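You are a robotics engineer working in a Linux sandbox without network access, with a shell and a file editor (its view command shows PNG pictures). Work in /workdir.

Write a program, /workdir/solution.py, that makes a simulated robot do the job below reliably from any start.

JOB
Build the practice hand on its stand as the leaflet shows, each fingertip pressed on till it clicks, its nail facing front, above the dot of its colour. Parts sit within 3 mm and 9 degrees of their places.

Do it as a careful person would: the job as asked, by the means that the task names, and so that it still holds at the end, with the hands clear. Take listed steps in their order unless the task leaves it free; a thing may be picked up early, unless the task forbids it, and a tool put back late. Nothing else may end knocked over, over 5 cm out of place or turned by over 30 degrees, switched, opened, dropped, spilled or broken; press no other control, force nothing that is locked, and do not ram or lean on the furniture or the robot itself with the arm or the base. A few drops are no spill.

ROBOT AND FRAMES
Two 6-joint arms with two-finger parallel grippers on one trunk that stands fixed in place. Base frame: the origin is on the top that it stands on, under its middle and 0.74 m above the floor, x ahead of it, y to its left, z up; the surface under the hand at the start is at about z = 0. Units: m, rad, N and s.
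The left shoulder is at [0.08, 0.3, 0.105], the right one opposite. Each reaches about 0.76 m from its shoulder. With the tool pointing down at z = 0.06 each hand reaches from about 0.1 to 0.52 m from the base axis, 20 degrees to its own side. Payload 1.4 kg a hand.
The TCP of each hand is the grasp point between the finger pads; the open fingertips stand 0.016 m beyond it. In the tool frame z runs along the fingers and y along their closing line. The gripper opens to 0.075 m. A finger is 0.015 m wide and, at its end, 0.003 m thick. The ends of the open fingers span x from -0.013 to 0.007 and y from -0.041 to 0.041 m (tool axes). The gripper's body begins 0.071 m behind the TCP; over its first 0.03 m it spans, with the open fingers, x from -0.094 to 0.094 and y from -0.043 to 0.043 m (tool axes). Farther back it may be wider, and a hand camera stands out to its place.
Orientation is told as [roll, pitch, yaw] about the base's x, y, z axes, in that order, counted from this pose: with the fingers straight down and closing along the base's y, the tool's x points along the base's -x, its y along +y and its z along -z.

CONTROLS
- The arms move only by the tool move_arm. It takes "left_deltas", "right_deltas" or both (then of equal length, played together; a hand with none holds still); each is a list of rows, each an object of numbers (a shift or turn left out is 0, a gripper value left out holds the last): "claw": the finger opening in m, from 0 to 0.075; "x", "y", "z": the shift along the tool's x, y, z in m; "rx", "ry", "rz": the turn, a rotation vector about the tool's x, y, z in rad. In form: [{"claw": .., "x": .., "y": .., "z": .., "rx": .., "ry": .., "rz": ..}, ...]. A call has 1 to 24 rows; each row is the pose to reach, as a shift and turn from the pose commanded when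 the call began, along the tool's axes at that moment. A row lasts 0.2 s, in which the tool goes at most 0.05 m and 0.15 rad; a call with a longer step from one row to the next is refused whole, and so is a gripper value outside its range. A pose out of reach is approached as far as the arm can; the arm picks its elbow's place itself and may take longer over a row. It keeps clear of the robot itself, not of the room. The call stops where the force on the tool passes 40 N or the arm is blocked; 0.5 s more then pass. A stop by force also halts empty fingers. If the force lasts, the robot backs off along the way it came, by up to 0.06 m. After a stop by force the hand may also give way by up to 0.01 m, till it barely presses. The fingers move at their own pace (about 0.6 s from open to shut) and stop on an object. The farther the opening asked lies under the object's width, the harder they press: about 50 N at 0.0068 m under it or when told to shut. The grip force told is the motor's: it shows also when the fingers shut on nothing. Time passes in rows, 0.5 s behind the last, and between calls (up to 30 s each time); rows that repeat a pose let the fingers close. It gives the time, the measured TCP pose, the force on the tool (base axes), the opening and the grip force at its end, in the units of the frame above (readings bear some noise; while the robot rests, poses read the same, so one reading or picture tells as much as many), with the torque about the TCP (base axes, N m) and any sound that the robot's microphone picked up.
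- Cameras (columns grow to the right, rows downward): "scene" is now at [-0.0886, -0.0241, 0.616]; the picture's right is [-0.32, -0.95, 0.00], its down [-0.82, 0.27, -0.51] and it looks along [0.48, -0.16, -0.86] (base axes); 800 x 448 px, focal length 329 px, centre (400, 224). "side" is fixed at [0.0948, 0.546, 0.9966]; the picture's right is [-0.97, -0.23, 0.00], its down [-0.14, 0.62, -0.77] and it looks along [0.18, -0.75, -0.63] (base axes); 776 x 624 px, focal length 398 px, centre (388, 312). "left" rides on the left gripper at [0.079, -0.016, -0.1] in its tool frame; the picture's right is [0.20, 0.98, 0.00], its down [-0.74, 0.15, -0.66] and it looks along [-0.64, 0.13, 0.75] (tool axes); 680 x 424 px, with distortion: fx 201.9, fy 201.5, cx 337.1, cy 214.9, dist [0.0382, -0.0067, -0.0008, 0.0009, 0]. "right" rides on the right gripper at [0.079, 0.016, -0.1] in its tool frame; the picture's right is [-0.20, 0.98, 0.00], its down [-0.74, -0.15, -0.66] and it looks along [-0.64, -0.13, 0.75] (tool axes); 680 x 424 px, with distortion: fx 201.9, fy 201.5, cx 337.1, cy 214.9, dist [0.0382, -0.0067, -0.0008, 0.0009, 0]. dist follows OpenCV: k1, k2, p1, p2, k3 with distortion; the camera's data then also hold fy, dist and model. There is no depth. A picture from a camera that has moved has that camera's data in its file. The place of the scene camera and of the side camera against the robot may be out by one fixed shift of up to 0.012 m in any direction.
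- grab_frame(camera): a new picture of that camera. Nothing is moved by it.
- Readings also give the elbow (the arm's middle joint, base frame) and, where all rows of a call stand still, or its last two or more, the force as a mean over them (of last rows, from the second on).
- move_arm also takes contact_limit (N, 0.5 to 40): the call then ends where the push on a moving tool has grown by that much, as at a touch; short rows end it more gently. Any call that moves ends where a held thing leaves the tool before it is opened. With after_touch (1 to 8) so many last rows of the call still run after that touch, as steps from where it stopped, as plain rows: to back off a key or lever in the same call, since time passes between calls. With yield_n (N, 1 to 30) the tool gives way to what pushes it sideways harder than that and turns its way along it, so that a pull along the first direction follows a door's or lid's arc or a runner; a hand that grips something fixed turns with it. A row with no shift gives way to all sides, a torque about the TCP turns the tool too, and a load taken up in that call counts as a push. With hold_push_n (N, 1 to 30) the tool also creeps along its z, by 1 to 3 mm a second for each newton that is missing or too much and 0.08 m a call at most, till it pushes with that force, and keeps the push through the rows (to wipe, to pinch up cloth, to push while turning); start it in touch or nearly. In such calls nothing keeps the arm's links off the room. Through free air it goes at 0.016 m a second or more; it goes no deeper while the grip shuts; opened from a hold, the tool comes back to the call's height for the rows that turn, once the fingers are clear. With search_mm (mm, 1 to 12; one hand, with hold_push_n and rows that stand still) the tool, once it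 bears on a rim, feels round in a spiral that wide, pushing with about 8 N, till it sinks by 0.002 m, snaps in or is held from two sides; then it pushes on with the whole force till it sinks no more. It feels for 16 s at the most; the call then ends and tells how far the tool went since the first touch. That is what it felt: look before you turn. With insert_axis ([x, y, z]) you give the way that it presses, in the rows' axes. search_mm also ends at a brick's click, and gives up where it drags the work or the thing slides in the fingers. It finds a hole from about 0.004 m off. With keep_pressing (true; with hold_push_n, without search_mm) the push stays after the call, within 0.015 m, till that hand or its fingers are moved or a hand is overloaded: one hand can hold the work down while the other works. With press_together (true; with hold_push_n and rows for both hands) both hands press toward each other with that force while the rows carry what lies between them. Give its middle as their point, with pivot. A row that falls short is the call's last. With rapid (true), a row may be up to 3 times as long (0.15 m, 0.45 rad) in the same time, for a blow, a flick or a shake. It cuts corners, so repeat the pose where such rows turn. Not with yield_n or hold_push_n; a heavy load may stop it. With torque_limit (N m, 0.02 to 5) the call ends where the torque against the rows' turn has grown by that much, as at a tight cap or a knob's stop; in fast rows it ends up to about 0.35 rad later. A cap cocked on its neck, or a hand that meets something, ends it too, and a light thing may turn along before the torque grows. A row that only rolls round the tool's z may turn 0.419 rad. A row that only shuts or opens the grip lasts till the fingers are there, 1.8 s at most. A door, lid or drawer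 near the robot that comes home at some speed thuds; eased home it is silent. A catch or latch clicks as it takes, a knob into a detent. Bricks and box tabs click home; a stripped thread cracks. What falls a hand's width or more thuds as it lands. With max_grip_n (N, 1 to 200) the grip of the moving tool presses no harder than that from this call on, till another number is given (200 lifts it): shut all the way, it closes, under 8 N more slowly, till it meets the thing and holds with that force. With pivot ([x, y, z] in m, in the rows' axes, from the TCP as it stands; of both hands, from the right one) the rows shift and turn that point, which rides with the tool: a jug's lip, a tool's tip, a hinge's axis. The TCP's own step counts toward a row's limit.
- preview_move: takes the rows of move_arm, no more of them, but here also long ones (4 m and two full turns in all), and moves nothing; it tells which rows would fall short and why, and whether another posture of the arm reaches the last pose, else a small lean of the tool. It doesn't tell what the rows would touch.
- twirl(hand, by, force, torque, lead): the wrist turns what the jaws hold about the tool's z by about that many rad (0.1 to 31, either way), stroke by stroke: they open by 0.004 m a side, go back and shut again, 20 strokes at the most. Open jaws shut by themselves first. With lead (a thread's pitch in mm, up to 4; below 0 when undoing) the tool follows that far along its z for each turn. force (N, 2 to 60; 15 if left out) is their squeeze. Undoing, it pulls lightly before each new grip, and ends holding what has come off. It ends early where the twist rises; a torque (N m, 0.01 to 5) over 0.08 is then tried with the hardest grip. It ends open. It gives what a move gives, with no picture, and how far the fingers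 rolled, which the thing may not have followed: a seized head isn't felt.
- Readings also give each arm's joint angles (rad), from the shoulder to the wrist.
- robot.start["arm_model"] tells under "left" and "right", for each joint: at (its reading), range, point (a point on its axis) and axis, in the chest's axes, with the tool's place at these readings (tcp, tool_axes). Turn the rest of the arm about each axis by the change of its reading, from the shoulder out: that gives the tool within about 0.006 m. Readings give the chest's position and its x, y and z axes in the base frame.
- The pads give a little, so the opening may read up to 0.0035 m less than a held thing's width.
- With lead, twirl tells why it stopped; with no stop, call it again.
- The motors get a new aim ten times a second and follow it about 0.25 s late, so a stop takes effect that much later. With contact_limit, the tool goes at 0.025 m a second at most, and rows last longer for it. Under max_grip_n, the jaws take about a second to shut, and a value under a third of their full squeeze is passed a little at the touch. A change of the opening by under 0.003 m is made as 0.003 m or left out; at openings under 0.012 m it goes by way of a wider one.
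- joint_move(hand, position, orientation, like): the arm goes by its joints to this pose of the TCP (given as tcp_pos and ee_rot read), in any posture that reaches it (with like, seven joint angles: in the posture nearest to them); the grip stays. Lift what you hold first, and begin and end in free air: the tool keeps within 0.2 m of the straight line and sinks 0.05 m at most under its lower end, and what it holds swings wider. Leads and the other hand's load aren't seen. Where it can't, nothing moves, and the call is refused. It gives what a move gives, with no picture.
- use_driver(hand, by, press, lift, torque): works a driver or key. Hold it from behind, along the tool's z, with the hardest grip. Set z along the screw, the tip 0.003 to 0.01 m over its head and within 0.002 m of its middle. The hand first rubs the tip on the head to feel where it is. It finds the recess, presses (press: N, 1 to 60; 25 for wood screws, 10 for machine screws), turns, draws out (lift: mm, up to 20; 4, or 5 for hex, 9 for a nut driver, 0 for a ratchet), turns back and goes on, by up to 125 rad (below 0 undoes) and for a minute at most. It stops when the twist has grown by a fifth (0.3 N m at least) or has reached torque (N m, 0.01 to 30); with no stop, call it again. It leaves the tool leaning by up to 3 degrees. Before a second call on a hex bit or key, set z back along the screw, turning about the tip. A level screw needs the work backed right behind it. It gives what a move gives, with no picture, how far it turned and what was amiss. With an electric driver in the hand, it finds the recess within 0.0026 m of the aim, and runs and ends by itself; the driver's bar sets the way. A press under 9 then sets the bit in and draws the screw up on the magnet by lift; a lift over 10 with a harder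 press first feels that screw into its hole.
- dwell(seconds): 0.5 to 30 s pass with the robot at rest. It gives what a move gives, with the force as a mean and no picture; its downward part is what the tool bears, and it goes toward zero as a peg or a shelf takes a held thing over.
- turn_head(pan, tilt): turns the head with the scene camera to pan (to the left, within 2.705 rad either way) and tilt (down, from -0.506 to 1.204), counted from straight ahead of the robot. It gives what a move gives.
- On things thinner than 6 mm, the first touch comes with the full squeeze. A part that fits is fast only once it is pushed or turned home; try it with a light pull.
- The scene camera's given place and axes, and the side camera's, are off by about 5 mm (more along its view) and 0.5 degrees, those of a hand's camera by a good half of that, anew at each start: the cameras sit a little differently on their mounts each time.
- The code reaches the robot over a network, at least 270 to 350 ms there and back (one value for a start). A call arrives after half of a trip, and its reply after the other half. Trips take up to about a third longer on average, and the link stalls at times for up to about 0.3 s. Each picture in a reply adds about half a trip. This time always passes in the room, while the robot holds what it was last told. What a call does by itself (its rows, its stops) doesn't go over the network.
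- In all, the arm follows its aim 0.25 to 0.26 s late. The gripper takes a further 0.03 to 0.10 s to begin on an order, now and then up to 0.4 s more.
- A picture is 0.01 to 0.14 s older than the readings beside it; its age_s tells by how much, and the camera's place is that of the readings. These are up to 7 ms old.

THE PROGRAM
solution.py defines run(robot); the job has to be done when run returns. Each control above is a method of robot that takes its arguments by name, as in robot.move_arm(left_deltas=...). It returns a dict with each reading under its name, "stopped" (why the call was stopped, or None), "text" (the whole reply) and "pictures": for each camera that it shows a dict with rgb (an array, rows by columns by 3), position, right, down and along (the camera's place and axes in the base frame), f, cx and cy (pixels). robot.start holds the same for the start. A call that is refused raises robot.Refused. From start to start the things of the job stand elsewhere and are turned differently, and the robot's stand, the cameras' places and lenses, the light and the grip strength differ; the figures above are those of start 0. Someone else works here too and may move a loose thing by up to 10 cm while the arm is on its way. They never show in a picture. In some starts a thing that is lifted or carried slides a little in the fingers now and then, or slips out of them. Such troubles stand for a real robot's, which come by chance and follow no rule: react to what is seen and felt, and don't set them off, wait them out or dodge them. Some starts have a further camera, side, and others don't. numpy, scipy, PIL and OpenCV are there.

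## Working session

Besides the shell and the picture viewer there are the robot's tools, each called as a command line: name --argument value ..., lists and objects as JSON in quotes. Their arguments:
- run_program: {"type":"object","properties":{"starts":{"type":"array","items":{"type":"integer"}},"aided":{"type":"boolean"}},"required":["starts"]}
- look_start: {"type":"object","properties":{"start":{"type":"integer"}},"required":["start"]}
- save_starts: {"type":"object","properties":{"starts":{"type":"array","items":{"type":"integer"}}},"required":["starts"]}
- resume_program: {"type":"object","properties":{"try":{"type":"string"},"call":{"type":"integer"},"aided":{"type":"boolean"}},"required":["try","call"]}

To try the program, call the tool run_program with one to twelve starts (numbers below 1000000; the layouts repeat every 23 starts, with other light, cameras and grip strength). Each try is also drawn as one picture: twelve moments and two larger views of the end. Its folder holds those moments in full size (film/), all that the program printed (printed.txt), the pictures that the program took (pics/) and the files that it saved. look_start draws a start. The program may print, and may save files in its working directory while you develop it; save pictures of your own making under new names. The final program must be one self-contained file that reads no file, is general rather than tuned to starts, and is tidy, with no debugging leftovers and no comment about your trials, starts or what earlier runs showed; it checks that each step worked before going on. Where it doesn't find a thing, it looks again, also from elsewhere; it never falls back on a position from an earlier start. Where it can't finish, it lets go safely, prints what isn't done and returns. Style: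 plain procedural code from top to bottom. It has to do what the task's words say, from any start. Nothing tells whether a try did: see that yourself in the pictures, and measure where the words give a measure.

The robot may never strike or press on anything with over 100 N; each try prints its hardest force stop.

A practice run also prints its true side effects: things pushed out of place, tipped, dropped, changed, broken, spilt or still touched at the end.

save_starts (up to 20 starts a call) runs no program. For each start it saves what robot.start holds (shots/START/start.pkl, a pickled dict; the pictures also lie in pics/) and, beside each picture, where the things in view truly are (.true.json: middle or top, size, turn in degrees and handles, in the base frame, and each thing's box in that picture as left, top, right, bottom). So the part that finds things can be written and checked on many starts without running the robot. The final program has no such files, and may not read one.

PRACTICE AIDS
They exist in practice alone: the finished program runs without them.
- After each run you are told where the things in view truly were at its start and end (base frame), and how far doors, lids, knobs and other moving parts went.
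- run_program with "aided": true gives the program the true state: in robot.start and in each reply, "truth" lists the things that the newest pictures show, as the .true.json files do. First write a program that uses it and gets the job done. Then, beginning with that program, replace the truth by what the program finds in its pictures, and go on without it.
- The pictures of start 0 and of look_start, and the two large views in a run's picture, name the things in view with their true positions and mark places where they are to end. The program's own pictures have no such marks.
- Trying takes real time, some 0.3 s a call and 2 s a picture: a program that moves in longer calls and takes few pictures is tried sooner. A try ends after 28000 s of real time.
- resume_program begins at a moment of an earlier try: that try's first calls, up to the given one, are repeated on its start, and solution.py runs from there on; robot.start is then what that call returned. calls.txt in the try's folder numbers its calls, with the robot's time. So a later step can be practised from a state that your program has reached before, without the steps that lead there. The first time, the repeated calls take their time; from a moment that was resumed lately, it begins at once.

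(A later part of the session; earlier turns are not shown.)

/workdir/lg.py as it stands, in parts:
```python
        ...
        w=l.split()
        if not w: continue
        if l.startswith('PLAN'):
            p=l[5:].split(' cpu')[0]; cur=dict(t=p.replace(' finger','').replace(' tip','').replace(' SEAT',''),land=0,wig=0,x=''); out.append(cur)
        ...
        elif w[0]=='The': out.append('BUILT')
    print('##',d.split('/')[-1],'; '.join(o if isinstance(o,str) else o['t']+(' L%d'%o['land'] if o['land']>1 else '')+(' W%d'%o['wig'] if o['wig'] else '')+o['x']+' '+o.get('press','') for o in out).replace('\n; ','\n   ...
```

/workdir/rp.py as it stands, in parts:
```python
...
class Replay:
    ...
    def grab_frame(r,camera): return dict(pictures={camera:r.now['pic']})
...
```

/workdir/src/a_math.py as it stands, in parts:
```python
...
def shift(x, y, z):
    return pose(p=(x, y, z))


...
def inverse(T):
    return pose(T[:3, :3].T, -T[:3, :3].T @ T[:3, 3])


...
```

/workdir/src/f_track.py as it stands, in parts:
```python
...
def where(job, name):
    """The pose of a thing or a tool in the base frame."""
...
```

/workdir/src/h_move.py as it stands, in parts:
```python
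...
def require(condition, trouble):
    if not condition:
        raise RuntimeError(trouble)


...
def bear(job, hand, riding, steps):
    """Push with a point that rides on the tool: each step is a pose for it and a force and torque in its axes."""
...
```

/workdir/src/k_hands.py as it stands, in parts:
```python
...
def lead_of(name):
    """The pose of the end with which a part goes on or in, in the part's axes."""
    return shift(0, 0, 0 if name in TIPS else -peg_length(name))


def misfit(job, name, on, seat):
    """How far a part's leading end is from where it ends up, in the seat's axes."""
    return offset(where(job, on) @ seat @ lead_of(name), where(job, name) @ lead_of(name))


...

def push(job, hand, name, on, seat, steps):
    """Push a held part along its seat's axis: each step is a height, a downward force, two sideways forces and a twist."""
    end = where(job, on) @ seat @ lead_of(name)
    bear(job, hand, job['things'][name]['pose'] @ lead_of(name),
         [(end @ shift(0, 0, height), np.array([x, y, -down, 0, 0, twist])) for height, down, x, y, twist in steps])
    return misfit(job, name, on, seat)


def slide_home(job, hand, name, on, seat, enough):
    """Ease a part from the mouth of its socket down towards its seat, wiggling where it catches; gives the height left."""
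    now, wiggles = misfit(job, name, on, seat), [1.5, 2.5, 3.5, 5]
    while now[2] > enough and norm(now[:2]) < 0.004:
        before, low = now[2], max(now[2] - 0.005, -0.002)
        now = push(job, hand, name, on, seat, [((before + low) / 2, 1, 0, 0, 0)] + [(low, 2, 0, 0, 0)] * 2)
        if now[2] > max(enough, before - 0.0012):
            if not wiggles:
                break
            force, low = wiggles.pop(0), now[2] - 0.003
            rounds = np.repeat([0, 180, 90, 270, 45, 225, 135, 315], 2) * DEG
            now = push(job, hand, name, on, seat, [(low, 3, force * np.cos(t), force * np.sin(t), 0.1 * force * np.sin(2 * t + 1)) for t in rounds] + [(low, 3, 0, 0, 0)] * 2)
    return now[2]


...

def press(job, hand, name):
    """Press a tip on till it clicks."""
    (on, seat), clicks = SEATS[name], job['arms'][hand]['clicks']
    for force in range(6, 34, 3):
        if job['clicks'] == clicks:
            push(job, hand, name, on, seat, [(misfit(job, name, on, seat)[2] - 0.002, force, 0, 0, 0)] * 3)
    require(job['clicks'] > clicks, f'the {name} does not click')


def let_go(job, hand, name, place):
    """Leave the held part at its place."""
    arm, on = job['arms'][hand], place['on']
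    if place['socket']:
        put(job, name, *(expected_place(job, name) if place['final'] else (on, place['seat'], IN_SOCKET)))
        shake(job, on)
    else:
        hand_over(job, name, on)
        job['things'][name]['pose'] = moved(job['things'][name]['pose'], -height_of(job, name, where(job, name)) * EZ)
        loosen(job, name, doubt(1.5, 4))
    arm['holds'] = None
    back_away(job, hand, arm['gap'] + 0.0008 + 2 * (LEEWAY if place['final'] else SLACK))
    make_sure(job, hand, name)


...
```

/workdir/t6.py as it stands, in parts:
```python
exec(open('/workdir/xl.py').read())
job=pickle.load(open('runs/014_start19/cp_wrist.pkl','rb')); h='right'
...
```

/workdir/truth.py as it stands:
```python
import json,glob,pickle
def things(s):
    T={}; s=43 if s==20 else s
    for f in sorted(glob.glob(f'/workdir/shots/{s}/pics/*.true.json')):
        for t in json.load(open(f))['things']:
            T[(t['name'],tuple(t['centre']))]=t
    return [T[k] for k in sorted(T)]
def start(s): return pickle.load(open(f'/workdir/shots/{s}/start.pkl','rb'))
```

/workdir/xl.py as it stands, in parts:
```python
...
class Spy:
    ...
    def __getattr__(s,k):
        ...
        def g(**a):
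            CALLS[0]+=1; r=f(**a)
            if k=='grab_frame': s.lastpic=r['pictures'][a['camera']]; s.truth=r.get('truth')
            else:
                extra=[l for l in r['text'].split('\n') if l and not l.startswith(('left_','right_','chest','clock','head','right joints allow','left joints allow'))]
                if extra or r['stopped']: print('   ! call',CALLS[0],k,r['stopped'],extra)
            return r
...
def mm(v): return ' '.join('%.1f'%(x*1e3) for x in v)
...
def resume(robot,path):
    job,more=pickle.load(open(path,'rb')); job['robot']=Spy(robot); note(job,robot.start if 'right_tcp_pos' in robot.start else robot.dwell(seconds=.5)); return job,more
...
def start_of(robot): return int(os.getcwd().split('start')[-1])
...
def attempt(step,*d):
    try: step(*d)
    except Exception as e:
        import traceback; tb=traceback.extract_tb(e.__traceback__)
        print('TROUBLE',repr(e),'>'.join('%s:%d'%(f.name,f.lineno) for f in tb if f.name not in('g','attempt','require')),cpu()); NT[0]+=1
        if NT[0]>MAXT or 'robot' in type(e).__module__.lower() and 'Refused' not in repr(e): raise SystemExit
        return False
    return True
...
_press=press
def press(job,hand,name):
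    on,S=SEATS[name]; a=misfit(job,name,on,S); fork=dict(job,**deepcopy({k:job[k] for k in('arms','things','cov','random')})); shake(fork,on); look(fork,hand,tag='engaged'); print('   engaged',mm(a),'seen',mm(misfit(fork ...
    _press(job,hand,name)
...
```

```bash
cd /workdir; python lg.py 30
```

```text
## 030_start0 miss[wrist, thumb]; ID wrist 4/8; ID thumb 4/1; wrist R t15 p-0 0.5; palm L t-15 p-0 psock > L t35 p180 5.9; palm L t35 p180 0.7 L4 W4; thumb R t20 p180 0.9; little R t30 p90 1.0; ring R t30 p165 1.7; index R t35 p90 0.9; long R t35 p-15 2.0; red R t15 p-0 1.5 e5.7/6.0 33N(21,-6)
   TROUBLE RuntimeError('the red tip does not click') work:83>build:59>move_part:70>move_part:46>press:74>press:169 cpu 61 call 451
   miss[index finger, long finger, ring finger, little finger, red tip]; ID None 4; ID None 4; ID None 4
   TROUBLE RuntimeError('the little finger, ring finger, index finger, long finger cannot be found or reached') work:83>build:63 cpu 93 call 536
   miss[wrist, palm, thumb, index finger, long finger, ring finger, little finger, red tip]; ID None 4; ID None 3; ID None 1; ID None 4
   ! call 616 move_arm None ['heard: thud']
   ID None 3; ID None 3
   TROUBLE RuntimeError('the wrist cannot be found or reached') work:83>build:63 cpu 134 call 633
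   
   TROUBLE RuntimeError('the leaflet, the stand or a holder is not seen') work:82>survey:27 cpu 142 call 665
   
   TROUBLE RuntimeError('the leaflet, the stand or a holder is not seen') work:82>survey:27 cpu 150 call 696
   
   TROUBLE RuntimeError('the leaflet, the stand or a holder is not seen') work:82>survey:27 cpu 157 call 726
   
   END cpu 157 call 726
## 030_start1 miss[thumb]; ID None 4; ID thumb 4/88; wrist L t5 p-0 0.6; palm L t5 p-0 0.9; thumb R t90 p-90 flie > R t45 p-90 fsock > L t30 p180 11.8; thumb R t60 p-90 flie > R t45 p-90 fsock > L t30 p180 10.6; thumb R t45 p-90 fsock > L t30 p180 5.8; thumb R t25 p-0 1.2; little R t30 p90 0.8; ring R t30 p90 1.4; index R t30 p90 0.7; long R t30 p90 1.9; red L t25 p-0 2.9 e5.9/6.1 33N(7,1)
   TROUBLE RuntimeError('the red tip does not click') work:83>build:59>move_part:70>move_part:46>press:74>press:169 cpu 78 call 414
   miss[wrist, palm, thumb, index finger, long finger, ring finger, little finger, red tip]; ID None 4
   ! call 473 move_arm stopped in row 16 (left hand): the force on the tool passed its limit at 40 N (the readings are from after the stop); the commanded pose is now the measured one ['stops so far: 1, 
   
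   TROUBLE RuntimeError('the move was stopped (stopped in row 16 (left hand): the force on the tool passed its limit at 40 N (the readings are from after the stop); the commanded pose is now the measured one)') travel:91>go_to:99>follow:76>send:56 cpu 101 call 47
   
   ! call 474 joint_move None ['stops so far: 1, the hardest at 40 N']
   
   ! call 475 move_arm None ['stops so far: 1, the hardest at 40 N']
   
   ! call 476 move_arm None ['stops so far: 1, the hardest at 40 N']
   
   ! call 477 move_arm None ['stops so far: 1, the hardest at 40 N']
   
   ! call 479 move_arm None ['stops so far: 1, the hardest at 40 N']
   
   ! call 480 move_arm None ['stops so far: 1, the hardest at 40 N']
   
   ! call 481 move_arm None ['stops so far: 1, the hardest at 40 N']
   
   ! call 483 move_arm None ['stops so far: 1, the hardest at 40 N']
   
   ! call 484 move_arm None ['stops so far: 1, the hardest at 40 N']
   ID None 3
   ! call 486 move_arm None ['stops so far: 1, the hardest at 40 N']
   
   ! call 487 move_arm None ['stops so far: 1, the hardest at 40 N']
   
   ! call 488 move_arm None ['stops so far: 1, the hardest at 40 N']
   
   ! call 489 move_arm None ['stops so far: 1, the hardest at 40 N']
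   
   ! call 491 move_arm None ['stops so far: 1, the hardest at 40 N']
   
   ! call 492 move_arm None ['stops so far: 1, the hardest at 40 N']
   
   ! call 493 move_arm None ['stops so far: 1, the hardest at 40 N']
   
   ! call 495 move_arm None ['stops so far: 1, the hardest at 40 N']
   
   ! call 496 move_arm None ['stops so far: 1, the hardest at 40 N']
   
   ! call 498 move_arm None ['stops so far: 1, the hardest at 40 N']
   ID None 4
   ! call 500 move_arm None ['stops so far: 1, the hardest at 40 N']
   
   ! call 501 move_arm None ['stops so far: 1, the hardest at 40 N']
   
   ! call 503 move_arm None ['stops so far: 1, the hardest at 40 N']
   
   ! call 504 move_arm None ['stops so far: 1, the hardest at 40 N']
   
   ! call 506 move_arm None ['stops so far: 1, the hardest at 40 N']
   
   ! call 508 move_arm None ['stops so far: 1, the hardest at 40 N']
   ID None 4
   ! call 510 move_arm None ['stops so far: 1, the hardest at 40 N']
   
   ! call 511 move_arm None ['stops so far: 1, the hardest at 40 N']
   
   ! call 513 move_arm None ['stops so far: 1, the hardest at 40 N']
   
   ! call 515 move_arm None ['stops so far: 1, the hardest at 40 N']
   
   ! call 517 move_arm None ['stops so far: 1, the hardest at 40 N']
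   
   ! call 518 move_arm None ['stops so far: 1, the hardest at 40 N']
   ID None 4
   ! call 520 move_arm None ['stops so far: 1, the hardest at 40 N']
   
   ! call 521 move_arm None ['heard: thud, thud', 'stops so far: 1, the hardest at 40 N']
   
   ! call 523 move_arm None ['stops so far: 1, the hardest at 40 N']
   
   ! call 524 move_arm None ['stops so far: 1, the hardest at 40 N']
   
   ! call 526 move_arm None ['stops so far: 1, the hardest at 40 N']
   
   ! call 528 move_arm None ['stops so far: 1, the hardest at 40 N']
   
   ! call 529 move_arm None ['stops so far: 1, the hardest at 40 N']
   ID None 4
   ! call 531 move_arm None ['stops so far: 1, the hardest at 40 N']
   
   ! call 532 move_arm None ['stops so far: 1, the hardest at 40 N']
   
   ! call 533 move_arm None ['stops so far: 1, the hardest at 40 N']
   
   ! call 534 move_arm None ['stops so far: 1, the hardest at 40 N']
   
   ! call 535 move_arm None ['stops so far: 1, the hardest at 40 N']
   
   ! call 537 move_arm None ['stops so far: 1, the hardest at 40 N']
   
   ! call 539 move_arm None ['stops so far: 1, the hardest at 40 N']
   
   ! call 541 move_arm None ['stops so far: 1, the hardest at 40 N']
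   
   ! call 542 move_arm None ['stops so far: 1, the hardest at 40 N']
   ID None 4
   ! call 544 move_arm None ['stops so far: 1, the hardest at 40 N']
   
   ! call 545 move_arm None ['stops so far: 1, the hardest at 40 N']
   
   ! call 546 move_arm None ['stops so far: 1, the hardest at 40 N']
   
   ! call 547 move_arm None ['stops so far: 1, the hardest at 40 N']
   
   ! call 548 move_arm None ['stops so far: 1, the hardest at 40 N']
   
   ! call 550 move_arm None ['stops so far: 1, the hardest at 40 N']
   
   ! call 551 move_arm None ['stops so far: 1, the hardest at 40 N']
   
   ! call 552 move_arm None ['stops so far: 1, the hardest at 40 N']
   
   ! call 554 move_arm None ['stops so far: 1, the hardest at 40 N']
   
   ! call 555 move_arm None ['stops so far: 1, the hardest at 40 N']
   
   ! call 556 move_arm None ['stops so far: 1, the hardest at 40 N']
   
   ! call 558 move_arm None ['stops so far: 1, the hardest at 40 N']
   ID None 4
   ! call 560 move_arm None ['stops so far: 1, the hardest at 40 N']
   
   ! call 561 move_arm None ['stops so far: 1, the hardest at 40 N']
   
   ! call 562 move_arm None ['stops so far: 1, the hardest at 40 N']
   
   ! call 563 move_arm None ['stops so far: 1, the hardest at 40 N']
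   
   ! call 565 move_arm None ['stops so far: 1, the hardest at 40 N']
   
   ! call 567 move_arm None ['stops so far: 1, the hardest at 40 N']
   
   ! call 569 move_arm None ['stops so far: 1, the hardest at 40 N']
   
   ! call 570 move_arm None ['stops so far: 1, the hardest at 40 N']
   ID None 4
   TROUBLE RuntimeError('the wrist cannot be found or reached') work:83>build:63 cpu 146 call 571
   
   ! call 572 move_arm None ['stops so far: 1, the hardest at 40 N']
   
   ! call 573 move_arm None ['stops so far: 1, the hardest at 40 N']
   
   ! call 574 move_arm None ['stops so far: 1, the hardest at 40 N']
   
   ! call 576 move_arm None ['stops so far: 1, the hardest at 40 N']
   
   ! call 578 move_arm None ['stops so far: 1, the hardest at 40 N']
   
   ! call 580 move_arm None ['stops so far: 1, the hardest at 40 N']
   
   ! call 582 move_arm None ['stops so far: 1, the hardest at 40 N']
   
   ! call 583 move_arm None ['stops so far: 1, the hardest at 40 N']
   
   ! call 585 move_arm None ['stops so far: 1, the hardest at 40 N']
   
   ! call 587 move_arm None ['stops so far: 1, the hardest at 40 N']
   
   ! call 588 move_arm None ['stops so far: 1, the hardest at 40 N']
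   
   ! call 589 move_arm None ['stops so far: 1, the hardest at 40 N']
   
   ! call 590 move_arm None ['stops so far: 1, the hardest at 40 N']
   
   ! call 592 move_arm None ['stops so far: 1, the hardest at 40 N']
   
   ! call 594 move_arm None ['stops so far: 1, the hardest at 40 N']
   
   ! call 596 move_arm None ['stops so far: 1, the hardest at 40 N']
   
   ! call 598 move_arm None ['stops so far: 1, the hardest at 40 N']
   
   ! call 599 move_arm None ['stops so far: 1, the hardest at 40 N']
   
   ! call 601 move_arm None ['stops so far: 1, the hardest at 40 N']
   
   ! call 603 move_arm None ['stops so far: 1, the hardest at 40 N']
   
   TROUBLE RuntimeError('the leaflet, the stand or a holder is not seen') work:82>survey:27 cpu 155 call 603
   
   ! call 604 move_arm None ['stops so far: 1, the hardest at 40 N']
   
   ! call 605 move_arm None ['stops so far: 1, the hardest at 40 N']
   
   ! call 607 move_arm None ['stops so far: 1, the hardest at 40 N']
   
   ! call 609 move_arm None ['stops so far: 1, the hardest at 40 N']
   
   ! call 611 move_arm None ['stops so far: 1, the hardest at 40 N']
   
   ! call 613 move_arm None ['stops so far: 1, the hardest at 40 N']
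   
   ! call 614 move_arm None ['stops so far: 1, the hardest at 40 N']
   
   ! call 616 move_arm None ['stops so far: 1, the hardest at 40 N']
   
   ! call 618 move_arm None ['stops so far: 1, the hardest at 40 N']
   
   ! call 619 move_arm None ['stops so far: 1, the hardest at 40 N']
   
   ! call 621 move_arm None ['stops so far: 1, the hardest at 40 N']
   
   ! call 623 move_arm None ['stops so far: 1, the hardest at 40 N']
   
   ! call 625 move_arm None ['stops so far: 1, the hardest at 40 N']
   
   ! call 627 move_arm None ['stops so far: 1, the hardest at 40 N']
   
   ! call 628 move_arm None ['stops so far: 1, the hardest at 40 N']
   
   ! call 630 move_arm None ['stops so far: 1, the hardest at 40 N']
   
   ! call 632 move_arm None ['stops so far: 1, the hardest at 40 N']
   
   ! call 633 move_arm None ['stops so far: 1, the hardest at 40 N']
   
   TROUBLE RuntimeError('the leaflet, the stand or a holder is not seen') work:82>survey:27 cpu 163 call 633
   
   ! call 634 move_arm None ['stops so far: 1, the hardest at 40 N']
   
   ! call 636 move_arm None ['stops so far: 1, the hardest at 40 N']
   
   ! call 638 move_arm None ['stops so far: 1, the hardest at 40 N']
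   
   ! call 640 move_arm None ['stops so far: 1, the hardest at 40 N']
   
   ! call 642 move_arm None ['stops so far: 1, the hardest at 40 N']
   
   ! call 643 move_arm None ['stops so far: 1, the hardest at 40 N']
   
   ! call 645 move_arm None ['stops so far: 1, the hardest at 40 N']
   
   ! call 647 move_arm None ['stops so far: 1, the hardest at 40 N']
   
   ! call 648 move_arm None ['stops so far: 1, the hardest at 40 N']
   
   ! call 649 move_arm None ['stops so far: 1, the hardest at 40 N']
   
   ! call 650 move_arm None ['stops so far: 1, the hardest at 40 N']
   
   ! call 652 move_arm None ['stops so far: 1, the hardest at 40 N']
   
   ! call 654 move_arm None ['stops so far: 1, the hardest at 40 N']
   
   ! call 656 move_arm None ['stops so far: 1, the hardest at 40 N']
   
   ! call 658 move_arm None ['stops so far: 1, the hardest at 40 N']
   
   ! call 659 move_arm None ['stops so far: 1, the hardest at 40 N']
   
   ! call 661 move_arm None ['stops so far: 1, the hardest at 40 N']
   
   ! call 663 move_arm None ['stops so far: 1, the hardest at 40 N']
   
   ! call 664 move_arm None ['stops so far: 1, the hardest at 40 N']
   
   TROUBLE RuntimeError('the leaflet, the stand or a holder is not seen') work:82>survey:27 cpu 170 call 664
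   
   END cpu 170 call 664
## 030_start3 miss[thumb, yellow tip, teal tip]; ID yellow tip 4/92; ID teal tip 4/91; ID thumb 4/89; wrist R t20 p180 0.5 L2; palm L t5 p-0 psock > R t35 p-0 4.5; palm R t35 p-0 0.7; thumb R t55 p45 plie > L t45 p45 8.0; thumb L t70 p45 3.5 W1; little R t30 p-0 0.9; ring R t25 p-0 0.8; index R t25 p-0 0.6; long R t30 p-0 0.9; red R t15 p-0 1.3 e4.2/6.1 33N(23,-7)
   TROUBLE RuntimeError('the red tip does not click') work:83>build:59>move_part:70>move_part:46>press:74>press:169 cpu 70 call 460
   miss[wrist, palm, thumb, index finger, long finger, ring finger, little finger, red tip, yellow tip, teal tip]; ID None 4; ID None 4; ID None 0; ID None 4; ID yellow tip 2/86; ID None 1; ID None 4; ID None 2
   ! call 577 move_arm None ['heard: thud']
   ID None 3
   TROUBLE RuntimeError('the wrist cannot be found or reached') work:83>build:63 cpu 134 call 582
   
   TROUBLE RuntimeError('the leaflet, the stand or a holder is not seen') work:82>survey:27 cpu 143 call 614
   
   TROUBLE RuntimeError('the leaflet, the stand or a holder is not seen') work:82>survey:27 cpu 151 call 644
   
   TROUBLE RuntimeError('the leaflet, the stand or a holder is not seen') work:82>survey:27 cpu 158 call 675
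   
   TROUBLE RuntimeError('the leaflet, the stand or a holder is not seen') work:82>survey:27 cpu 166 call 706
   
   END cpu 166 call 706
## 030_start4 miss[wrist, thumb, yellow tip]; ID wrist 4/94; ID thumb 4/1; ID None 4; ID yellow tip 4/91; wrist L t-60 p90 plie > R t-40 p90 7.9; wrist R t-40 p90 2.3 L12 
   TROUBLE RuntimeError('the wrist does not go in') work:83>build:59>move_part:70>move_part:41>insert:160 cpu 56 call 278
   miss[wrist, thumb, yellow tip]; ID wrist 4/95; ID thumb 4/1; ID None 4; ID None 4; wrist R t-40 p-90 2.5 L12 W4 S! 
   TROUBLE RuntimeError('the wrist does not go in') work:83>build:59>move_part:70>move_part:41>insert:160 cpu 105 call 554
   
   TROUBLE TypeError("'NoneType' object is not subscriptable") <lambda>:51>pdesc:37 cpu 106 call 571
   miss[wrist, thumb, yellow tip]; ID wrist 4/92; ID None 4; ID thumb 4/1; ID yellow tip 4/91; wrist R t55 p-90 2.2 L12 W1 S! S! 
   TROUBLE RuntimeError('the wrist does not go in') work:83>build:59>move_part:70>move_part:41>insert:160 cpu 166 call 845
   
   TROUBLE TypeError("'NoneType' object is not subscriptable") <lambda>:51>pdesc:37 cpu 168 call 858
   miss[wrist, thumb, yellow tip]; ID wrist 4/93; ID thumb 4/0; ID yellow tip 4/92; wrist R t55 p-90 3.0 L2; palm L t55 p-0 1.2 L2 S!; thumb R t20 p180 0.8; little R t30 p-0 0.9; ring R t20 p-0 0.8; index R t25 p-0 0.6; long R t30 p-0 0.9; red R t10 p-0 1.2 e6.0/5.8 33N(25,10)
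   TROUBLE RuntimeError('the red tip does not click') work:83>build:59>move_part:70>move_part:46>press:74>press:169 cpu 234 call 1235
   
   END cpu 234 call 1235
```

```bash
cd /workdir; python - <<'E'
s=open('/workdir/xl.py').read()
s=s.replace("'left joints allow'))]","'left joints allow','stops so far'))]")
open('/workdir/xl.py','w').write(s)
s=open('/workdir/lg.py').read()
s=s.replace("        if not w: continue\n","        if not w or \"['stops so far\" in l: continue\n")
s=s.replace(".rstrip())",".replace('\\n   \\n','\\n').rstrip())")
open('/workdir/lg.py','w').write(s)
E
for s in 0 1 3; do echo "## $s"; grep -A28 -m1 '^PLAN red' runs/030_start$s/log.txt | grep -v 'trim\|look.*\(grasp\|lift\|carry\|land\)' | cut -c1-130;  grep -A40 -m1 '^PLAN red' runs/030_start$s/log.txt | tail -12 | grep 'push\|RESULT\|look'| cut -c1-130; ls runs/030_start$s/cp_* | sed 's/.*cp_//' | sort -n | tail -1; done
```

```text
## 0
PLAN red tip R t15 p-0 SEAT 1.5 cpu 59 call 413
   grasped F -1 0 0 gap 17.6 of 18.0
   land 0.0 0.0 : 0.2 -0.5 -3.3 11.5 0.2 1.6 F -0 0 1 gap 17.6
  look 99 engaged leae 35 sta 91 palh 87 wri 76 pal 75 lonf 55 rinf 69 lite 47 | -0.0 0.0 0.0 -0.0 -0.0 -0.0
   engaged 0.2 -0.5 5.7 11.5 0.2 1.6 seen -0.5 -0.0 6.0 10.9 -7.9 7.8
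   push 3.7 6N : 2.1 -1.3 3.3 -1.8 -13.8 5.3 F 4 3 8 gap 17.6
   push 1.3 9N : 6.4 -3.3 1.4 -11.1 -29.1 7.9 F 3 3 10 gap 17.6
   push -0.6 12N : 7.9 -4.0 -0.1 -16.9 -38.6 8.6 F 3 3 14 gap 17.6
   push -2.1 15N : 9.5 -4.9 -1.0 -19.8 -48.1 8.2 F 2 3 16 gap 17.6
   push -3.0 18N : 11.4 -4.6 -1.7 -23.2 -55.4 12.7 F 2 2 18 gap 17.6
   push -3.7 21N : 12.9 -5.2 -2.9 -24.3 -59.2 14.9 F 1 2 19 gap 17.6
   push -4.9 24N : 13.7 -4.5 -5.5 -14.6 -61.3 15.2 F 1 3 21 gap 17.6
   push -7.5 27N : 15.0 -4.7 -7.8 -15.1 -66.3 16.4 F 2 3 25 gap 17.6
   push -9.8 30N : 20.8 -5.4 -9.9 -18.9 -84.3 24.4 F 1 4 27 gap 17.6
   push -11.9 33N : 21.0 -5.6 -10.0 -21.2 -83.4 25.9 F 2 5 32 gap 17.6
TROUBLE RuntimeError('the red tip does not click') work:83>build:59>move_part:70>move_part:46>press:74>press:169 cpu 61 call 451
  look 100 let_go? leae 32 sta 54 palh 78 pal 43 lonf 4 rinf 6 redi 55 
RESULT red tip SEAT False 0.0 -0.5 6.0 -45.1 11.5 0.4 cpu 61 call 455
413.pkl
## 1
PLAN red tip L t25 p-0 SEAT 2.9 cpu 76 call 373
   grasped F -1 4 -0 gap 17.4 of 18.0
   land 0.0 0.0 : 2.2 -0.2 -3.1 14.5 -3.2 -6.2 F 0 0 1 gap 17.4
  look 108 engaged leae 52 sta 93 finr 88 palh 90 pal 77 lonf 42 rinf 56 lite 33 | -0.0 -0.0 0.0 -1.3 0.9 0.6
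   engaged 2.2 -0.2 5.9 14.5 -3.2 -6.2 seen -0.4 0.2 6.1 12.4 -15.2 6.3
   push 3.9 6N : 1.6 -0.8 4.8 -6.5 -12.9 -9.4 F 2 -5 9 gap 17.4
   push 2.8 9N : 2.0 -1.2 4.0 -7.3 -19.6 -7.0 F 2 -4 10 gap 17.4
   push 2.0 12N : 4.1 -0.9 2.8 -4.6 -28.1 -2.9 F 1 -4 13 gap 17.4
   push 0.8 15N : 6.8 -1.1 1.0 -3.5 -38.5 0.3 F 2 -4 15 gap 17.4
   push -1.0 18N : 7.7 -0.7 0.1 -8.0 -41.0 1.6 F 3 -3 19 gap 17.4
   push -1.9 21N : 7.2 0.6 -0.8 -4.6 -40.8 4.1 F 2 -2 21 gap 17.4
   push -2.8 24N : 7.3 0.7 -1.9 0.6 -39.1 3.5 F 2 -2 24 gap 17.4
   push -3.9 27N : 6.9 1.0 -3.7 -2.2 -33.6 3.6 F 3 -3 27 gap 17.4
   push -5.7 30N : 7.2 1.1 -3.9 -3.1 -32.0 6.7 F 3 -3 31 gap 17.4
   push -5.9 33N : 7.2 1.0 -4.3 -4.0 -31.4 6.8 F 4 -3 34 gap 17.4
TROUBLE RuntimeError('the red tip does not click') work:83>build:59>move_part:70>move_part:46>press:74>press:169 cpu 78 call 414
  look 109 let_go? leae 53 sta 93 finr 94 palh 90 pal 70 lonf 49 rinf 48 lite 55 redi 38 
RESULT red tip SEAT False -0.1 -0.0 2.6 -33.3 -4.3 3.6 cpu 78 call 418
373.pkl
## 3
PLAN red tip R t15 p-0 SEAT 1.3 cpu 68 call 420
   grasped F 0 0 0 gap 17.8 of 18.0
   land 0.0 0.0 : 1.1 -0.8 -2.6 1.6 2.2 2.3 F -2 -0 -1 gap 17.8
   push 1.4 2N : 3.3 -2.5 4.2 -7.6 -20.0 1.3 F 5 1 6 gap 17.8
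  look 102 engaged leae 47 sta 99 palh 96 pal 71 lonf 42 rinf 60 lite 30 | 0.0 -0.0 -0.0 -0.0 0.0 -0.0
   engaged 3.3 -2.5 4.2 -7.6 -20.0 1.3 seen -0.1 -0.2 6.1 -23.4 -54.8 9.7
   push 2.2 6N : 4.7 -2.9 3.8 -9.3 -22.8 2.1 F 4 2 8 gap 17.8
   push 1.8 9N : 5.9 -3.5 2.9 -11.0 -28.4 1.9 F 3 1 9 gap 17.8
   push 0.9 12N : 8.3 -4.4 1.5 -14.9 -37.3 3.3 F 4 2 12 gap 17.8
   push -0.5 15N : 11.2 -5.4 0.2 -19.7 -46.3 4.3 F 3 1 13 gap 17.8
   push -1.8 18N : 14.0 -6.3 -2.1 -23.4 -55.1 6.6 F 4 1 15 gap 17.8
   push -4.1 21N : 16.0 -6.4 -3.6 -23.1 -65.3 7.3 F 4 2 19 gap 17.8
   push -5.6 24N : 17.1 -6.3 -5.6 -22.8 -69.7 7.7 F 3 2 20 gap 17.8
   push -7.6 27N : 18.5 -6.5 -7.9 -19.4 -71.1 9.0 F 2 3 23 gap 17.8
   push -9.9 30N : 20.3 -7.4 -10.4 -18.0 -72.4 7.6 F 4 3 27 gap 17.8
   push -12.4 33N : 23.0 -7.3 -11.7 -20.5 -82.5 11.2 F 4 3 29 gap 17.8
  look 103 let_go? leae 52 sta 59 palh 96 pal 34 lonf 4 rinf 1 redi 56 
RESULT red tip SEAT False 0.1 -0.4 5.5 -12.9 -1.9 -0.6 cpu 70 call 464
420.pkl
```

```bash
cd /workdir; python - <<'E'
def cut(f,a,b,new):
    s=open(f).read(); i=s.index(a); j=s.index(b,i) if b else len(s); open(f,'w').write(s[:i]+new+s[j:])
cut('src/k_hands.py',"def push","def slide_home",'''def push(job, hand, name, on, seat, steps):
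    """Push a held part along its seat's axis: each step is a height, a downward force, two sideways forces and a twist.
    Beside the wrist a plumb push would tip the hand over, so there it is slanted towards the wrist."""
    end = where(job, on) @ seat @ lead_of(name)
    x, _, z = (inverse(where(job, 'stand')) @ end)[:3, 3]
    slant = (np.clip(x, -0.02, 0.02) - x) / z if on in FINGERS else 0
    bear(job, hand, job['things'][name]['pose'] @ lead_of(name),
         [(end @ shift(0, 0, height), np.array([x + slant * (down + 3), y, -down, 0, 0, twist])) for height, down, x, y, twist in steps])
    return misfit(job, name, on, seat)


''')
cut('src/k_hands.py',"def press","def let_go",'''def press(job, hand, name):
    """Press a tip on till it clicks, and push back sideways as the hand begins to lean."""
    (on, seat), clicks = SEATS[name], job['arms'][hand]['clicks']
    now, side = misfit(job, name, on, seat), np.zeros(2)
    for force in np.arange(5, 33, 1.5):
        if job['clicks'] == clicks:
            side = np.clip(side - 200 * now[:2], -0.2 * force, 0.2 * force)
            now = push(job, hand, name, on, seat, [(now[2] - 0.002, force, *side, 0)] * 3)
    require(job['clicks'] > clicks, f'the {name} does not click')


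''')
E
cat > solution.py <<'E'
exec(open('/workdir/xl.py').read())
CP={0:413,1:373,3:420}
_push=push
def push(job,hand,name,on,S,st):
    r=_push(job,hand,name,on,S,st)
    T={t['name']:t for t in job['robot'].r.grab_frame(camera=hand).get('truth',[])}
    print('        side %.1f %.1f'%st[-1][2:4],*['%s %s %d'%(k[-5:],mm(T[k]['centre']),T[k]['tilt']) for k in('red fingertip','practice thumb','palm piece') if k in T])
    return r
@logged
def run(robot):
    s=start_of(robot); job,more=resume(robot,f'/workdir/runs/030_start{s}/cp_{CP[s]}.pkl')
    attempt(move_part,job,*more['move']); attempt(clear_hands,job)
E
```

```text
(no output)
```

resume_program --try "030_start3" --call 420 --aided true

```text
start 3: the program ran to its end; ended at 1025 s after 70 calls; force stops 0; side effects: none; picture: runs/031_start3/film.png
truly, at the start (base frame, m): hand stand middle [0.273, -0.211, 0.012], turned 57.0 degrees; practice little finger middle [0.367, -0.495, 0.033], turned -86.0 degrees; wrist piece middle [0.271, 0.119, 0.033], turned -98.0 degrees; palm piece middle [0.375, 0.104, 0.055], turned -98.0 degrees; practice finger middle [0.362, -0.418, 0.041], turned -86.0 degrees; practice long finger middle [0.369, -0.534, 0.047], turned -86.0 degrees; practice finger middle [0.372, -0.573, 0.041], turned -86.0 degrees; practice thumb middle [0.124, -0.58, 0.01], turned 98.0 degrees; blue fingertip middle [0.264, -0.463, 0.034], turned -86.0 degrees; teal fingertip middle [0.282, -0.595, 0.024], turned -47.0 degrees; yellow fingertip middle [0.28, -0.403, 0.024], turned -178.0 degrees; pink fingertip middle [0.269, -0.541, 0.034], turned -86.0 degrees; red fingertip middle [0.266, -0.502, 0.034], turned -86.0 degrees; finger holder middle [0.317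, -0.499, 0.012], turned -86.0 degrees; palm holder middle [0.326, 0.111, 0.01], turned -98.0 degrees; purple t-shirt middle [0.449, -0.806, 0.046], its own corners (two of the hem, then the upper outer ends) [[0.547, -0.849, 0.002], [0.515, -0.83, 0.002], [0.545, -0.767, 0.031], [0.544, -0.78, 0.004]], the middle of its top edge [0.39, -0.785, 0.079], 12% lying open
truly, at the end (base frame, m): hand stand middle [0.273, -0.211, 0.012], turned 57.0 degrees; practice little finger middle [0.248, -0.235, 0.163], turned 57.0 degrees; wrist piece middle [0.266, -0.207, 0.037], turned -123.0 degrees; palm piece middle [0.273, -0.196, 0.097], turned 57.0 degrees; practice finger middle [0.26, -0.217, 0.171], turned 57.0 degrees; practice long finger middle [0.272, -0.198, 0.177], turned 57.0 degrees; practice finger middle [0.284, -0.18, 0.171], turned 57.0 degrees; practice thumb middle [0.3, -0.156, 0.129], turned -123.0 degrees; blue fingertip middle [0.264, -0.463, 0.034], turned -86.0 degrees; teal fingertip middle [0.283, -0.595, 0.024], turned -47.0 degrees; yellow fingertip middle [0.281, -0.403, 0.024], turned -178.0 degrees; pink fingertip middle [0.269, -0.541, 0.034], turned -86.0 degrees; red fingertip middle [0.3, -0.156, 0.164], turned 56.0 degrees; finger holder middle [0.317, -0.499, 0.012], turned -86.0 degrees
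```

```bash
cd /workdir; grep -v 'trim\|look' runs/031_start3/log.txt | cut -c1-130 | sed 's/\.0 / /g'
```

```text
   grasped F 0 0 0 gap 17.8 of 18.0
   land 0 0 : 0.2 -0.5 -1.7 9.9 -5.5 -6.8 F -2 -0 -1 gap 17.8
   push 2.3 2N : -1.7 0 6.2 8.5 -7.6 -7.1 F 5 2 8 gap 17.8
        side 0 0 ertip 298 -159 171 2 thumb 299 -158 129 4 piece 273 -196 97 0
   push wiggle 1.5 : -0.4 -1.1 5.1 -5.2 -16.7 -4.5 F 4 3 7 gap 17.8
        side 0 0 ertip 299 -159 169 3 thumb 300 -157 129 3 piece 273 -196 97 1
   engaged -0.4 -1.1 5.1 -5.2 -16.7 -4.5 seen -2.2 0.1 5.5 -11.1 -23.4 0.8
   push 3.1 5N : -1.2 -0.8 5 -5.5 -16.3 -4.4 F 5 3 10 gap 17.8
        side 0.1 0.2 ertip 298 -159 169 3 thumb 300 -157 129 4 piece 273 -196 97 1
   push 3 6.5N : -2 -0.4 4.9 -4.9 -14.2 -5.2 F 3 2 8 gap 17.8
        side 0.3 0.4 ertip 298 -159 169 3 thumb 300 -157 129 4 piece 273 -196 97 1
   push 2.9 8N : -1.9 -0.3 4.8 -5.2 -15 -5.1 F 3 2 10 gap 17.8
        side 0.7 0.4 ertip 298 -159 169 3 thumb 300 -157 128 5 piece 274 -196 97 1
   push 2.8 9.5N : -2.4 0.2 4.7 -5.3 -11.7 -4.1 F 3 2 10 gap 17.8
        side 1.1 0.5 ertip 298 -159 169 3 thumb 300 -157 128 5 piece 274 -196 97 1
   push 2.7 11N : -2.1 0.5 4.6 -5.4 -12.4 -3.1 F 3 1 12 gap 17.8
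        side 1.6 0.5 ertip 298 -159 169 3 thumb 300 -157 128 5 piece 274 -195 97 1
   push 2.6 12.5N : -2.4 0.5 4.3 -5.3 -11.1 -3 F 2 1 12 gap 17.8
        side 2 0.4 ertip 298 -159 169 3 thumb 300 -157 128 5 piece 274 -195 97 1
   push 2.3 14N : -2.4 0.1 3.9 -5.3 -11.8 -4 F 3 2 14 gap 17.8
        side 2.5 0.3 ertip 298 -159 168 3 thumb 300 -157 128 5 piece 274 -195 97 2
   push 1.9 15.5N : -2.5 -0.5 4.1 -4.5 -11.5 -3.7 F 2 2 13 gap 17.8
        side 3 0.3 ertip 298 -159 168 3 thumb 300 -156 128 5 piece 274 -195 97 2
   push 2.1 17N : -2.3 -0.3 3.3 -3.8 -9.2 -3.5 F 2 2 15 gap 17.8
        side 3.4 0.4 ertip 298 -158 167 3 thumb 300 -156 128 5 piece 274 -195 97 2
   push 1.3 18.5N : -1.5 -0.6 2.9 -6.3 -11.6 -3.9 F 2 2 16 gap 17.8
        side 3.7 0.4 ertip 299 -158 167 4 thumb 300 -156 128 5 piece 274 -195 97 2
   push 0.9 20N : -0.2 -0.4 1.9 -5.4 -16.4 -1.3 F 3 3 18 gap 17.8
        side 4 0.5 ertip 300 -157 166 4 thumb 301 -155 127 4 piece 275 -194 98 3
   push -0.1 21.5N : -0.2 0.4 0.2 -1.7 -15.9 -1.2 F 2 3 19 gap 17.8
        side 4 0.6 ertip 300 -156 165 4 thumb 301 -154 127 3 piece 275 -194 98 4
   ! call 49 move_arm None ['heard: snap']
   push -1.8 23N : 0.6 0.3 -2.7 -0.7 -16.2 0.2 F 4 3 21 gap 17.8
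        side 4.1 0.6 ertip 300 -155 162 4 thumb 302 -154 126 3 piece 275 -193 98 4
RESULT red tip SEAT True 0 -0 0 -10.6 2.1 -0.6 cpu 3 call 53
END cpu 3 call 55
```

resume_program --try "030_start1" --call 373 --aided true

```text
start 1: the program ran to its end; ended at 884 s after 59 calls; force stops 0; side effects: none; picture: runs/032_start1/film.png
truly, at the start (base frame, m): hand stand middle [0.139, 0.06, 0.012], turned 4.0 degrees; practice little finger middle [0.321, -0.217, 0.033], turned -87.0 degrees; wrist piece middle [0.228, 0.294, 0.033], turned -96.0 degrees; palm piece middle [0.333, 0.283, 0.055], turned -96.0 degrees; practice finger middle [0.316, -0.139, 0.041], turned -87.0 degrees; practice long finger middle [0.323, -0.256, 0.047], turned -87.0 degrees; practice finger middle [0.326, -0.295, 0.041], turned -87.0 degrees; practice thumb middle [0.201, -0.404, 0.01], turned 16.0 degrees; blue fingertip middle [0.218, -0.184, 0.034], turned -87.0 degrees; teal fingertip middle [0.225, -0.301, 0.034], turned -87.0 degrees; yellow fingertip middle [0.216, -0.145, 0.034], turned -87.0 degrees; pink fingertip middle [0.223, -0.262, 0.034], turned -87.0 degrees; red fingertip middle [0.221, -0.223, 0.034], turned -87.0 degrees; palm holder middle [0.283, 0.289, 0.01], turned -96.0 degrees; finger holder middle [0.271, -0.22, 0.012], turned -87.0 degrees; practice hand leaflet middle [0.525, 0.14, 0.133], turned -90.0 degrees
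truly, at the end (base frame, m): hand stand middle [0.139, 0.06, 0.012], turned 4.0 degrees; practice little finger middle [0.105, 0.065, 0.163], turned 4.0 degrees; wrist piece middle [0.138, 0.068, 0.037], turned -176.0 degrees; palm piece middle [0.151, 0.068, 0.097], turned 4.0 degrees; practice finger middle [0.127, 0.067, 0.171], turned 5.0 degrees; practice long finger middle [0.149, 0.068, 0.177], turned 4.0 degrees; practice finger middle [0.171, 0.07, 0.171], turned 5.0 degrees; practice thumb middle [0.199, 0.072, 0.129], turned 4.0 degrees; blue fingertip middle [0.218, -0.184, 0.034], turned -87.0 degrees; teal fingertip middle [0.225, -0.301, 0.034], turned -87.0 degrees; yellow fingertip middle [0.216, -0.145, 0.034], turned -87.0 degrees; pink fingertip middle [0.223, -0.262, 0.034], turned -87.0 degrees; red fingertip middle [0.199, 0.072, 0.165], turned 5.0 degrees; purple t-shirt middle [0.399, -0.556, 0.046], its own corners (two of the hem, then the upper outer ends) [[0.497, -0.599, 0.002], [0.465, -0.58, 0.002], [0.495, -0.517, 0.031], [0.494, -0.53, 0.004]], the middle of its top edge [0.34, -0.535, 0.079], 12% lying open; palm holder middle [0.283, 0.289, 0.01], turned -96.0 degrees
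```

```bash
cd /workdir; cat > pl.sh <<'E'
grep -v 'trim\|look' $1/log.txt | cut -c1-130 | sed 's/\.0 / /g; s/ gap .*//; s/^ *//; s/ertip/T/; s/thumb/th/; s/piece/p/' | tr '\n' '~' | sed 's/~side/ |/g' | tr '~' '\n'
E
sh pl.sh runs/032_start1
```

```text
grasped F -2 5 -0
land 0 0 : 1.2 -0.3 -3.7 25.5 1.6 1.5 F -0 0 2
engaged 1.2 -0.3 5.3 25.5 1.6 1.5 seen -0.2 0.3 5.6 26.5 -9.5 19.8
push 3.3 5N : -2.8 0.1 5.3 -7.1 1.4 -7.4 F 2 -5 9 | -0.2 0.1 T 196 72 169 1 th 198 72 129 5 p 152 68 97 1
push 3.3 6.5N : -2.3 0.3 5.1 -7.6 1.8 -4.3 F 1 -5 10 | 0.3 0 T 196 72 169 1 th 198 72 129 5 p 152 68 97 1
push 3.1 8N : -2.6 -0.3 4.9 -9.7 1 -6.2 F 2 -4 11 | 0.8 -0 T 197 72 169 1 th 199 72 128 5 p 152 68 97 1
push 2.9 9.5N : -2.1 -0.7 4.6 -13.8 0.3 -6.9 F 2 -4 13 | 1.3 0 T 197 72 168 1 th 199 72 128 5 p 152 68 97 1
push 2.6 11N : -1.6 -0.1 4.2 -12.6 -0.4 -3.9 F 1 -3 12 | 1.7 0.2 T 197 72 168 1 th 199 72 128 4 p 152 68 97 2
push 2.2 12.5N : -1.7 0.4 3.7 -9.6 -0.3 -4 F 2 -3 13 | 2.1 0.2 T 197 72 167 1 th 199 72 128 4 p 153 68 97 2
push 1.7 14N : -0.9 0.3 2.8 -9.9 -1.3 -1.9 F 3 -3 16 | 2.4 0.1 T 199 73 166 1 th 200 72 127 4 p 153 68 97 3
push 0.8 15.5N : 0.2 -0.1 1.9 -11.9 -5.6 -0.6 F 4 -3 18 | 2.6 0.1 T 200 72 166 2 th 201 72 127 3 p 154 68 98 3
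! call 44 move_arm None ['heard: snap']
push -0.1 17N : 0.4 0.3 0.1 -9.6 -7.2 -1.1 F 5 -2 19 | 2.6 0.1 T 200 72 164 2 th 202 72 127 3 p 154 69 98 4
RESULT red tip SEAT True 0 0 0 -2.7 2 1.9 cpu 3 call 48
END cpu 4 call 50
```

```bash
cd /workdir; python - <<'E'
def cut(f,a,b,new):
    s=open(f).read(); i=s.index(a); j=s.index(b,i) if b else len(s); open(f,'w').write(s[:i]+new+s[j:])
cut('src/k_hands.py',"def push","def slide_home",'''def slant_for(name):
    """A plumb push on a tip beside the wrist would tip the hand over: the share of it to add towards the wrist."""
    return -0.26 * (name == 'red tip')


def push(job, hand, name, on, seat, steps):
    """Push a held part along its seat's axis: each step is a height, a downward force, two sideways forces and a twist."""
    end, slant = where(job, on) @ seat @ lead_of(name), slant_for(name) * (on in FINGERS)
    bear(job, hand, job['things'][name]['pose'] @ lead_of(name),
         [(end @ shift(0, 0, height), np.array([x + slant * down, y, -down, 0, 0, twist])) for height, down, x, y, twist in steps])
    return misfit(job, name, on, seat)


''')
s=open('src/k_hands.py').read()
s=s.replace("side = np.clip(side - 200 * now[:2], -0.2 * force, 0.2 * force)","astray = now[:2] + 0.0005 * slant_for(name) * force * EX[:2]\n            side = np.clip(side - 250 * astray, -0.25 * force, 0.25 * force)")
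open('src/k_hands.py','w').write(s)
E
```

```text
(no output)
```

resume_program --try "030_start0" --call 413 --aided true

```text
start 0: the program ran to its end; ended at 936 s after 55 calls; force stops 0; side effects: none; picture: runs/033_start0/film.png
truly, at the start (base frame, m): hand stand middle [0.213, -0.192, 0.012], turned 91.0 degrees; practice little finger middle [0.367, -0.513, 0.033], turned -100.0 degrees; wrist piece middle [0.19, 0.1, 0.031], turned -175.0 degrees; palm piece middle [0.377, 0.112, 0.055], turned -84.0 degrees; practice finger middle [0.38, -0.436, 0.041], turned -100.0 degrees; practice long finger middle [0.36, -0.551, 0.047], turned -100.0 degrees; practice finger middle [0.353, -0.589, 0.041], turned -100.0 degrees; practice thumb middle [0.406, -0.368, 0.027], turned 156.0 degrees; blue fingertip middle [0.274, -0.457, 0.034], turned -100.0 degrees; teal fingertip middle [0.254, -0.572, 0.034], turned -100.0 degrees; yellow fingertip middle [0.281, -0.419, 0.034], turned -100.0 degrees; pink fingertip middle [0.261, -0.534, 0.034], turned -100.0 degrees; red fingertip middle [0.268, -0.496, 0.034], turned -100.0 degrees; finger holder middle [0.317, -0.504, 0.012], turned -100.0 degrees; palm holder middle [0.328, 0.108, 0.01], turned -84.0 degrees; purple t-shirt middle [0.449, -0.806, 0.046], its own corners (two of the hem, then the upper outer ends) [[0.547, -0.849, 0.002], [0.515, -0.83, 0.002], [0.545, -0.767, 0.031], [0.544, -0.78, 0.004]], the middle of its top edge [0.39, -0.785, 0.079], 12% lying open
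truly, at the end (base frame, m): hand stand middle [0.213, -0.192, 0.012], turned 93.0 degrees; practice little finger middle [0.206, -0.226, 0.163], turned -89.0 degrees; wrist piece middle [0.205, -0.193, 0.037], turned -89.0 degrees; palm piece middle [0.205, -0.18, 0.097], turned 91.0 degrees; practice finger middle [0.205, -0.204, 0.171], turned -89.0 degrees; practice long finger middle [0.205, -0.182, 0.177], turned 91.0 degrees; practice finger middle [0.204, -0.16, 0.171], turned -89.0 degrees; practice thumb middle [0.203, -0.132, 0.129], turned -89.0 degrees; blue fingertip middle [0.274, -0.457, 0.034], turned -100.0 degrees; teal fingertip middle [0.254, -0.572, 0.034], turned -100.0 degrees; yellow fingertip middle [0.281, -0.419, 0.034], turned -100.0 degrees; pink fingertip middle [0.261, -0.534, 0.034], turned -100.0 degrees; red fingertip middle [0.203, -0.132, 0.165], turned 91.0 degrees; finger holder middle [0.317, -0.504, 0.012], turned -100.0 degrees
```

```bash
cd /workdir; sh pl.sh runs/033_start0
```

```text
grasped F -2 1 0
land 0 0 : 0.6 -0.3 -3.3 12.9 10 1.8 F -3 -2 -3
engaged 0.6 -0.3 5.7 12.9 10 1.8 seen 0.6 0.1 5.6 11.6 7.2 3.7
push 3.7 5N : 1.1 -1.2 4.7 -4 -9.2 0.6 F 2 5 9 | 0 0.1 T 203 -132 169 2 th 203 -131 128 0 p 204 -179 97 0
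push 2.7 6.5N : 1.3 -1 4.1 -8.4 -13.4 -0.4 F 2 5 11 | -0.1 0.4 T 203 -132 169 2 th 203 -131 128 0 p 204 -179 97 1
push 2.1 8N : 1 -0.6 3.7 -8.9 -13.5 -0.3 F 3 4 12 | -0.1 0.6 T 203 -132 168 2 th 203 -131 128 0 p 205 -179 97 1
push 1.7 9.5N : 0.7 -0.3 3.4 -5.4 -12.5 0.9 F 2 5 12 | -0.1 0.8 T 203 -132 168 2 th 203 -131 128 0 p 205 -179 97 1
push 1.4 11N : 0.7 0.2 3 -6.7 -11.3 0.7 F 3 4 14 | 0.1 0.8 T 203 -132 167 2 th 203 -131 128 1 p 204 -179 97 1
push 1 12.5N : 0.6 0.4 2.6 -6.8 -12 2.8 F 2 5 15 | 0.3 0.8 T 203 -132 167 3 th 203 -131 128 1 p 204 -179 97 2
push 0.6 14N : 1.1 0.2 2 -9.8 -17.6 3.1 F 3 5 17 | 0.7 0.7 T 203 -131 166 3 th 203 -130 128 2 p 204 -178 97 2
push -0 15.5N : 1.6 0.1 1.7 -8.1 -18.3 2.7 F 1 4 16 | 0.9 0.6 T 203 -131 166 3 th 203 -130 127 1 p 204 -178 97 3
! call 39 move_arm None ['heard: snap']
push -0.3 17N : 2.1 0.5 -0.8 -6.7 -20.4 3.4 F 1 4 16 | 1 0.6 T 203 -130 163 3 th 203 -129 127 1 p 204 -178 98 3
RESULT red tip SEAT True 0.1 0.1 0.1 -7.2 1.5 -1.9 cpu 3 call 43
END cpu 4 call 46
```

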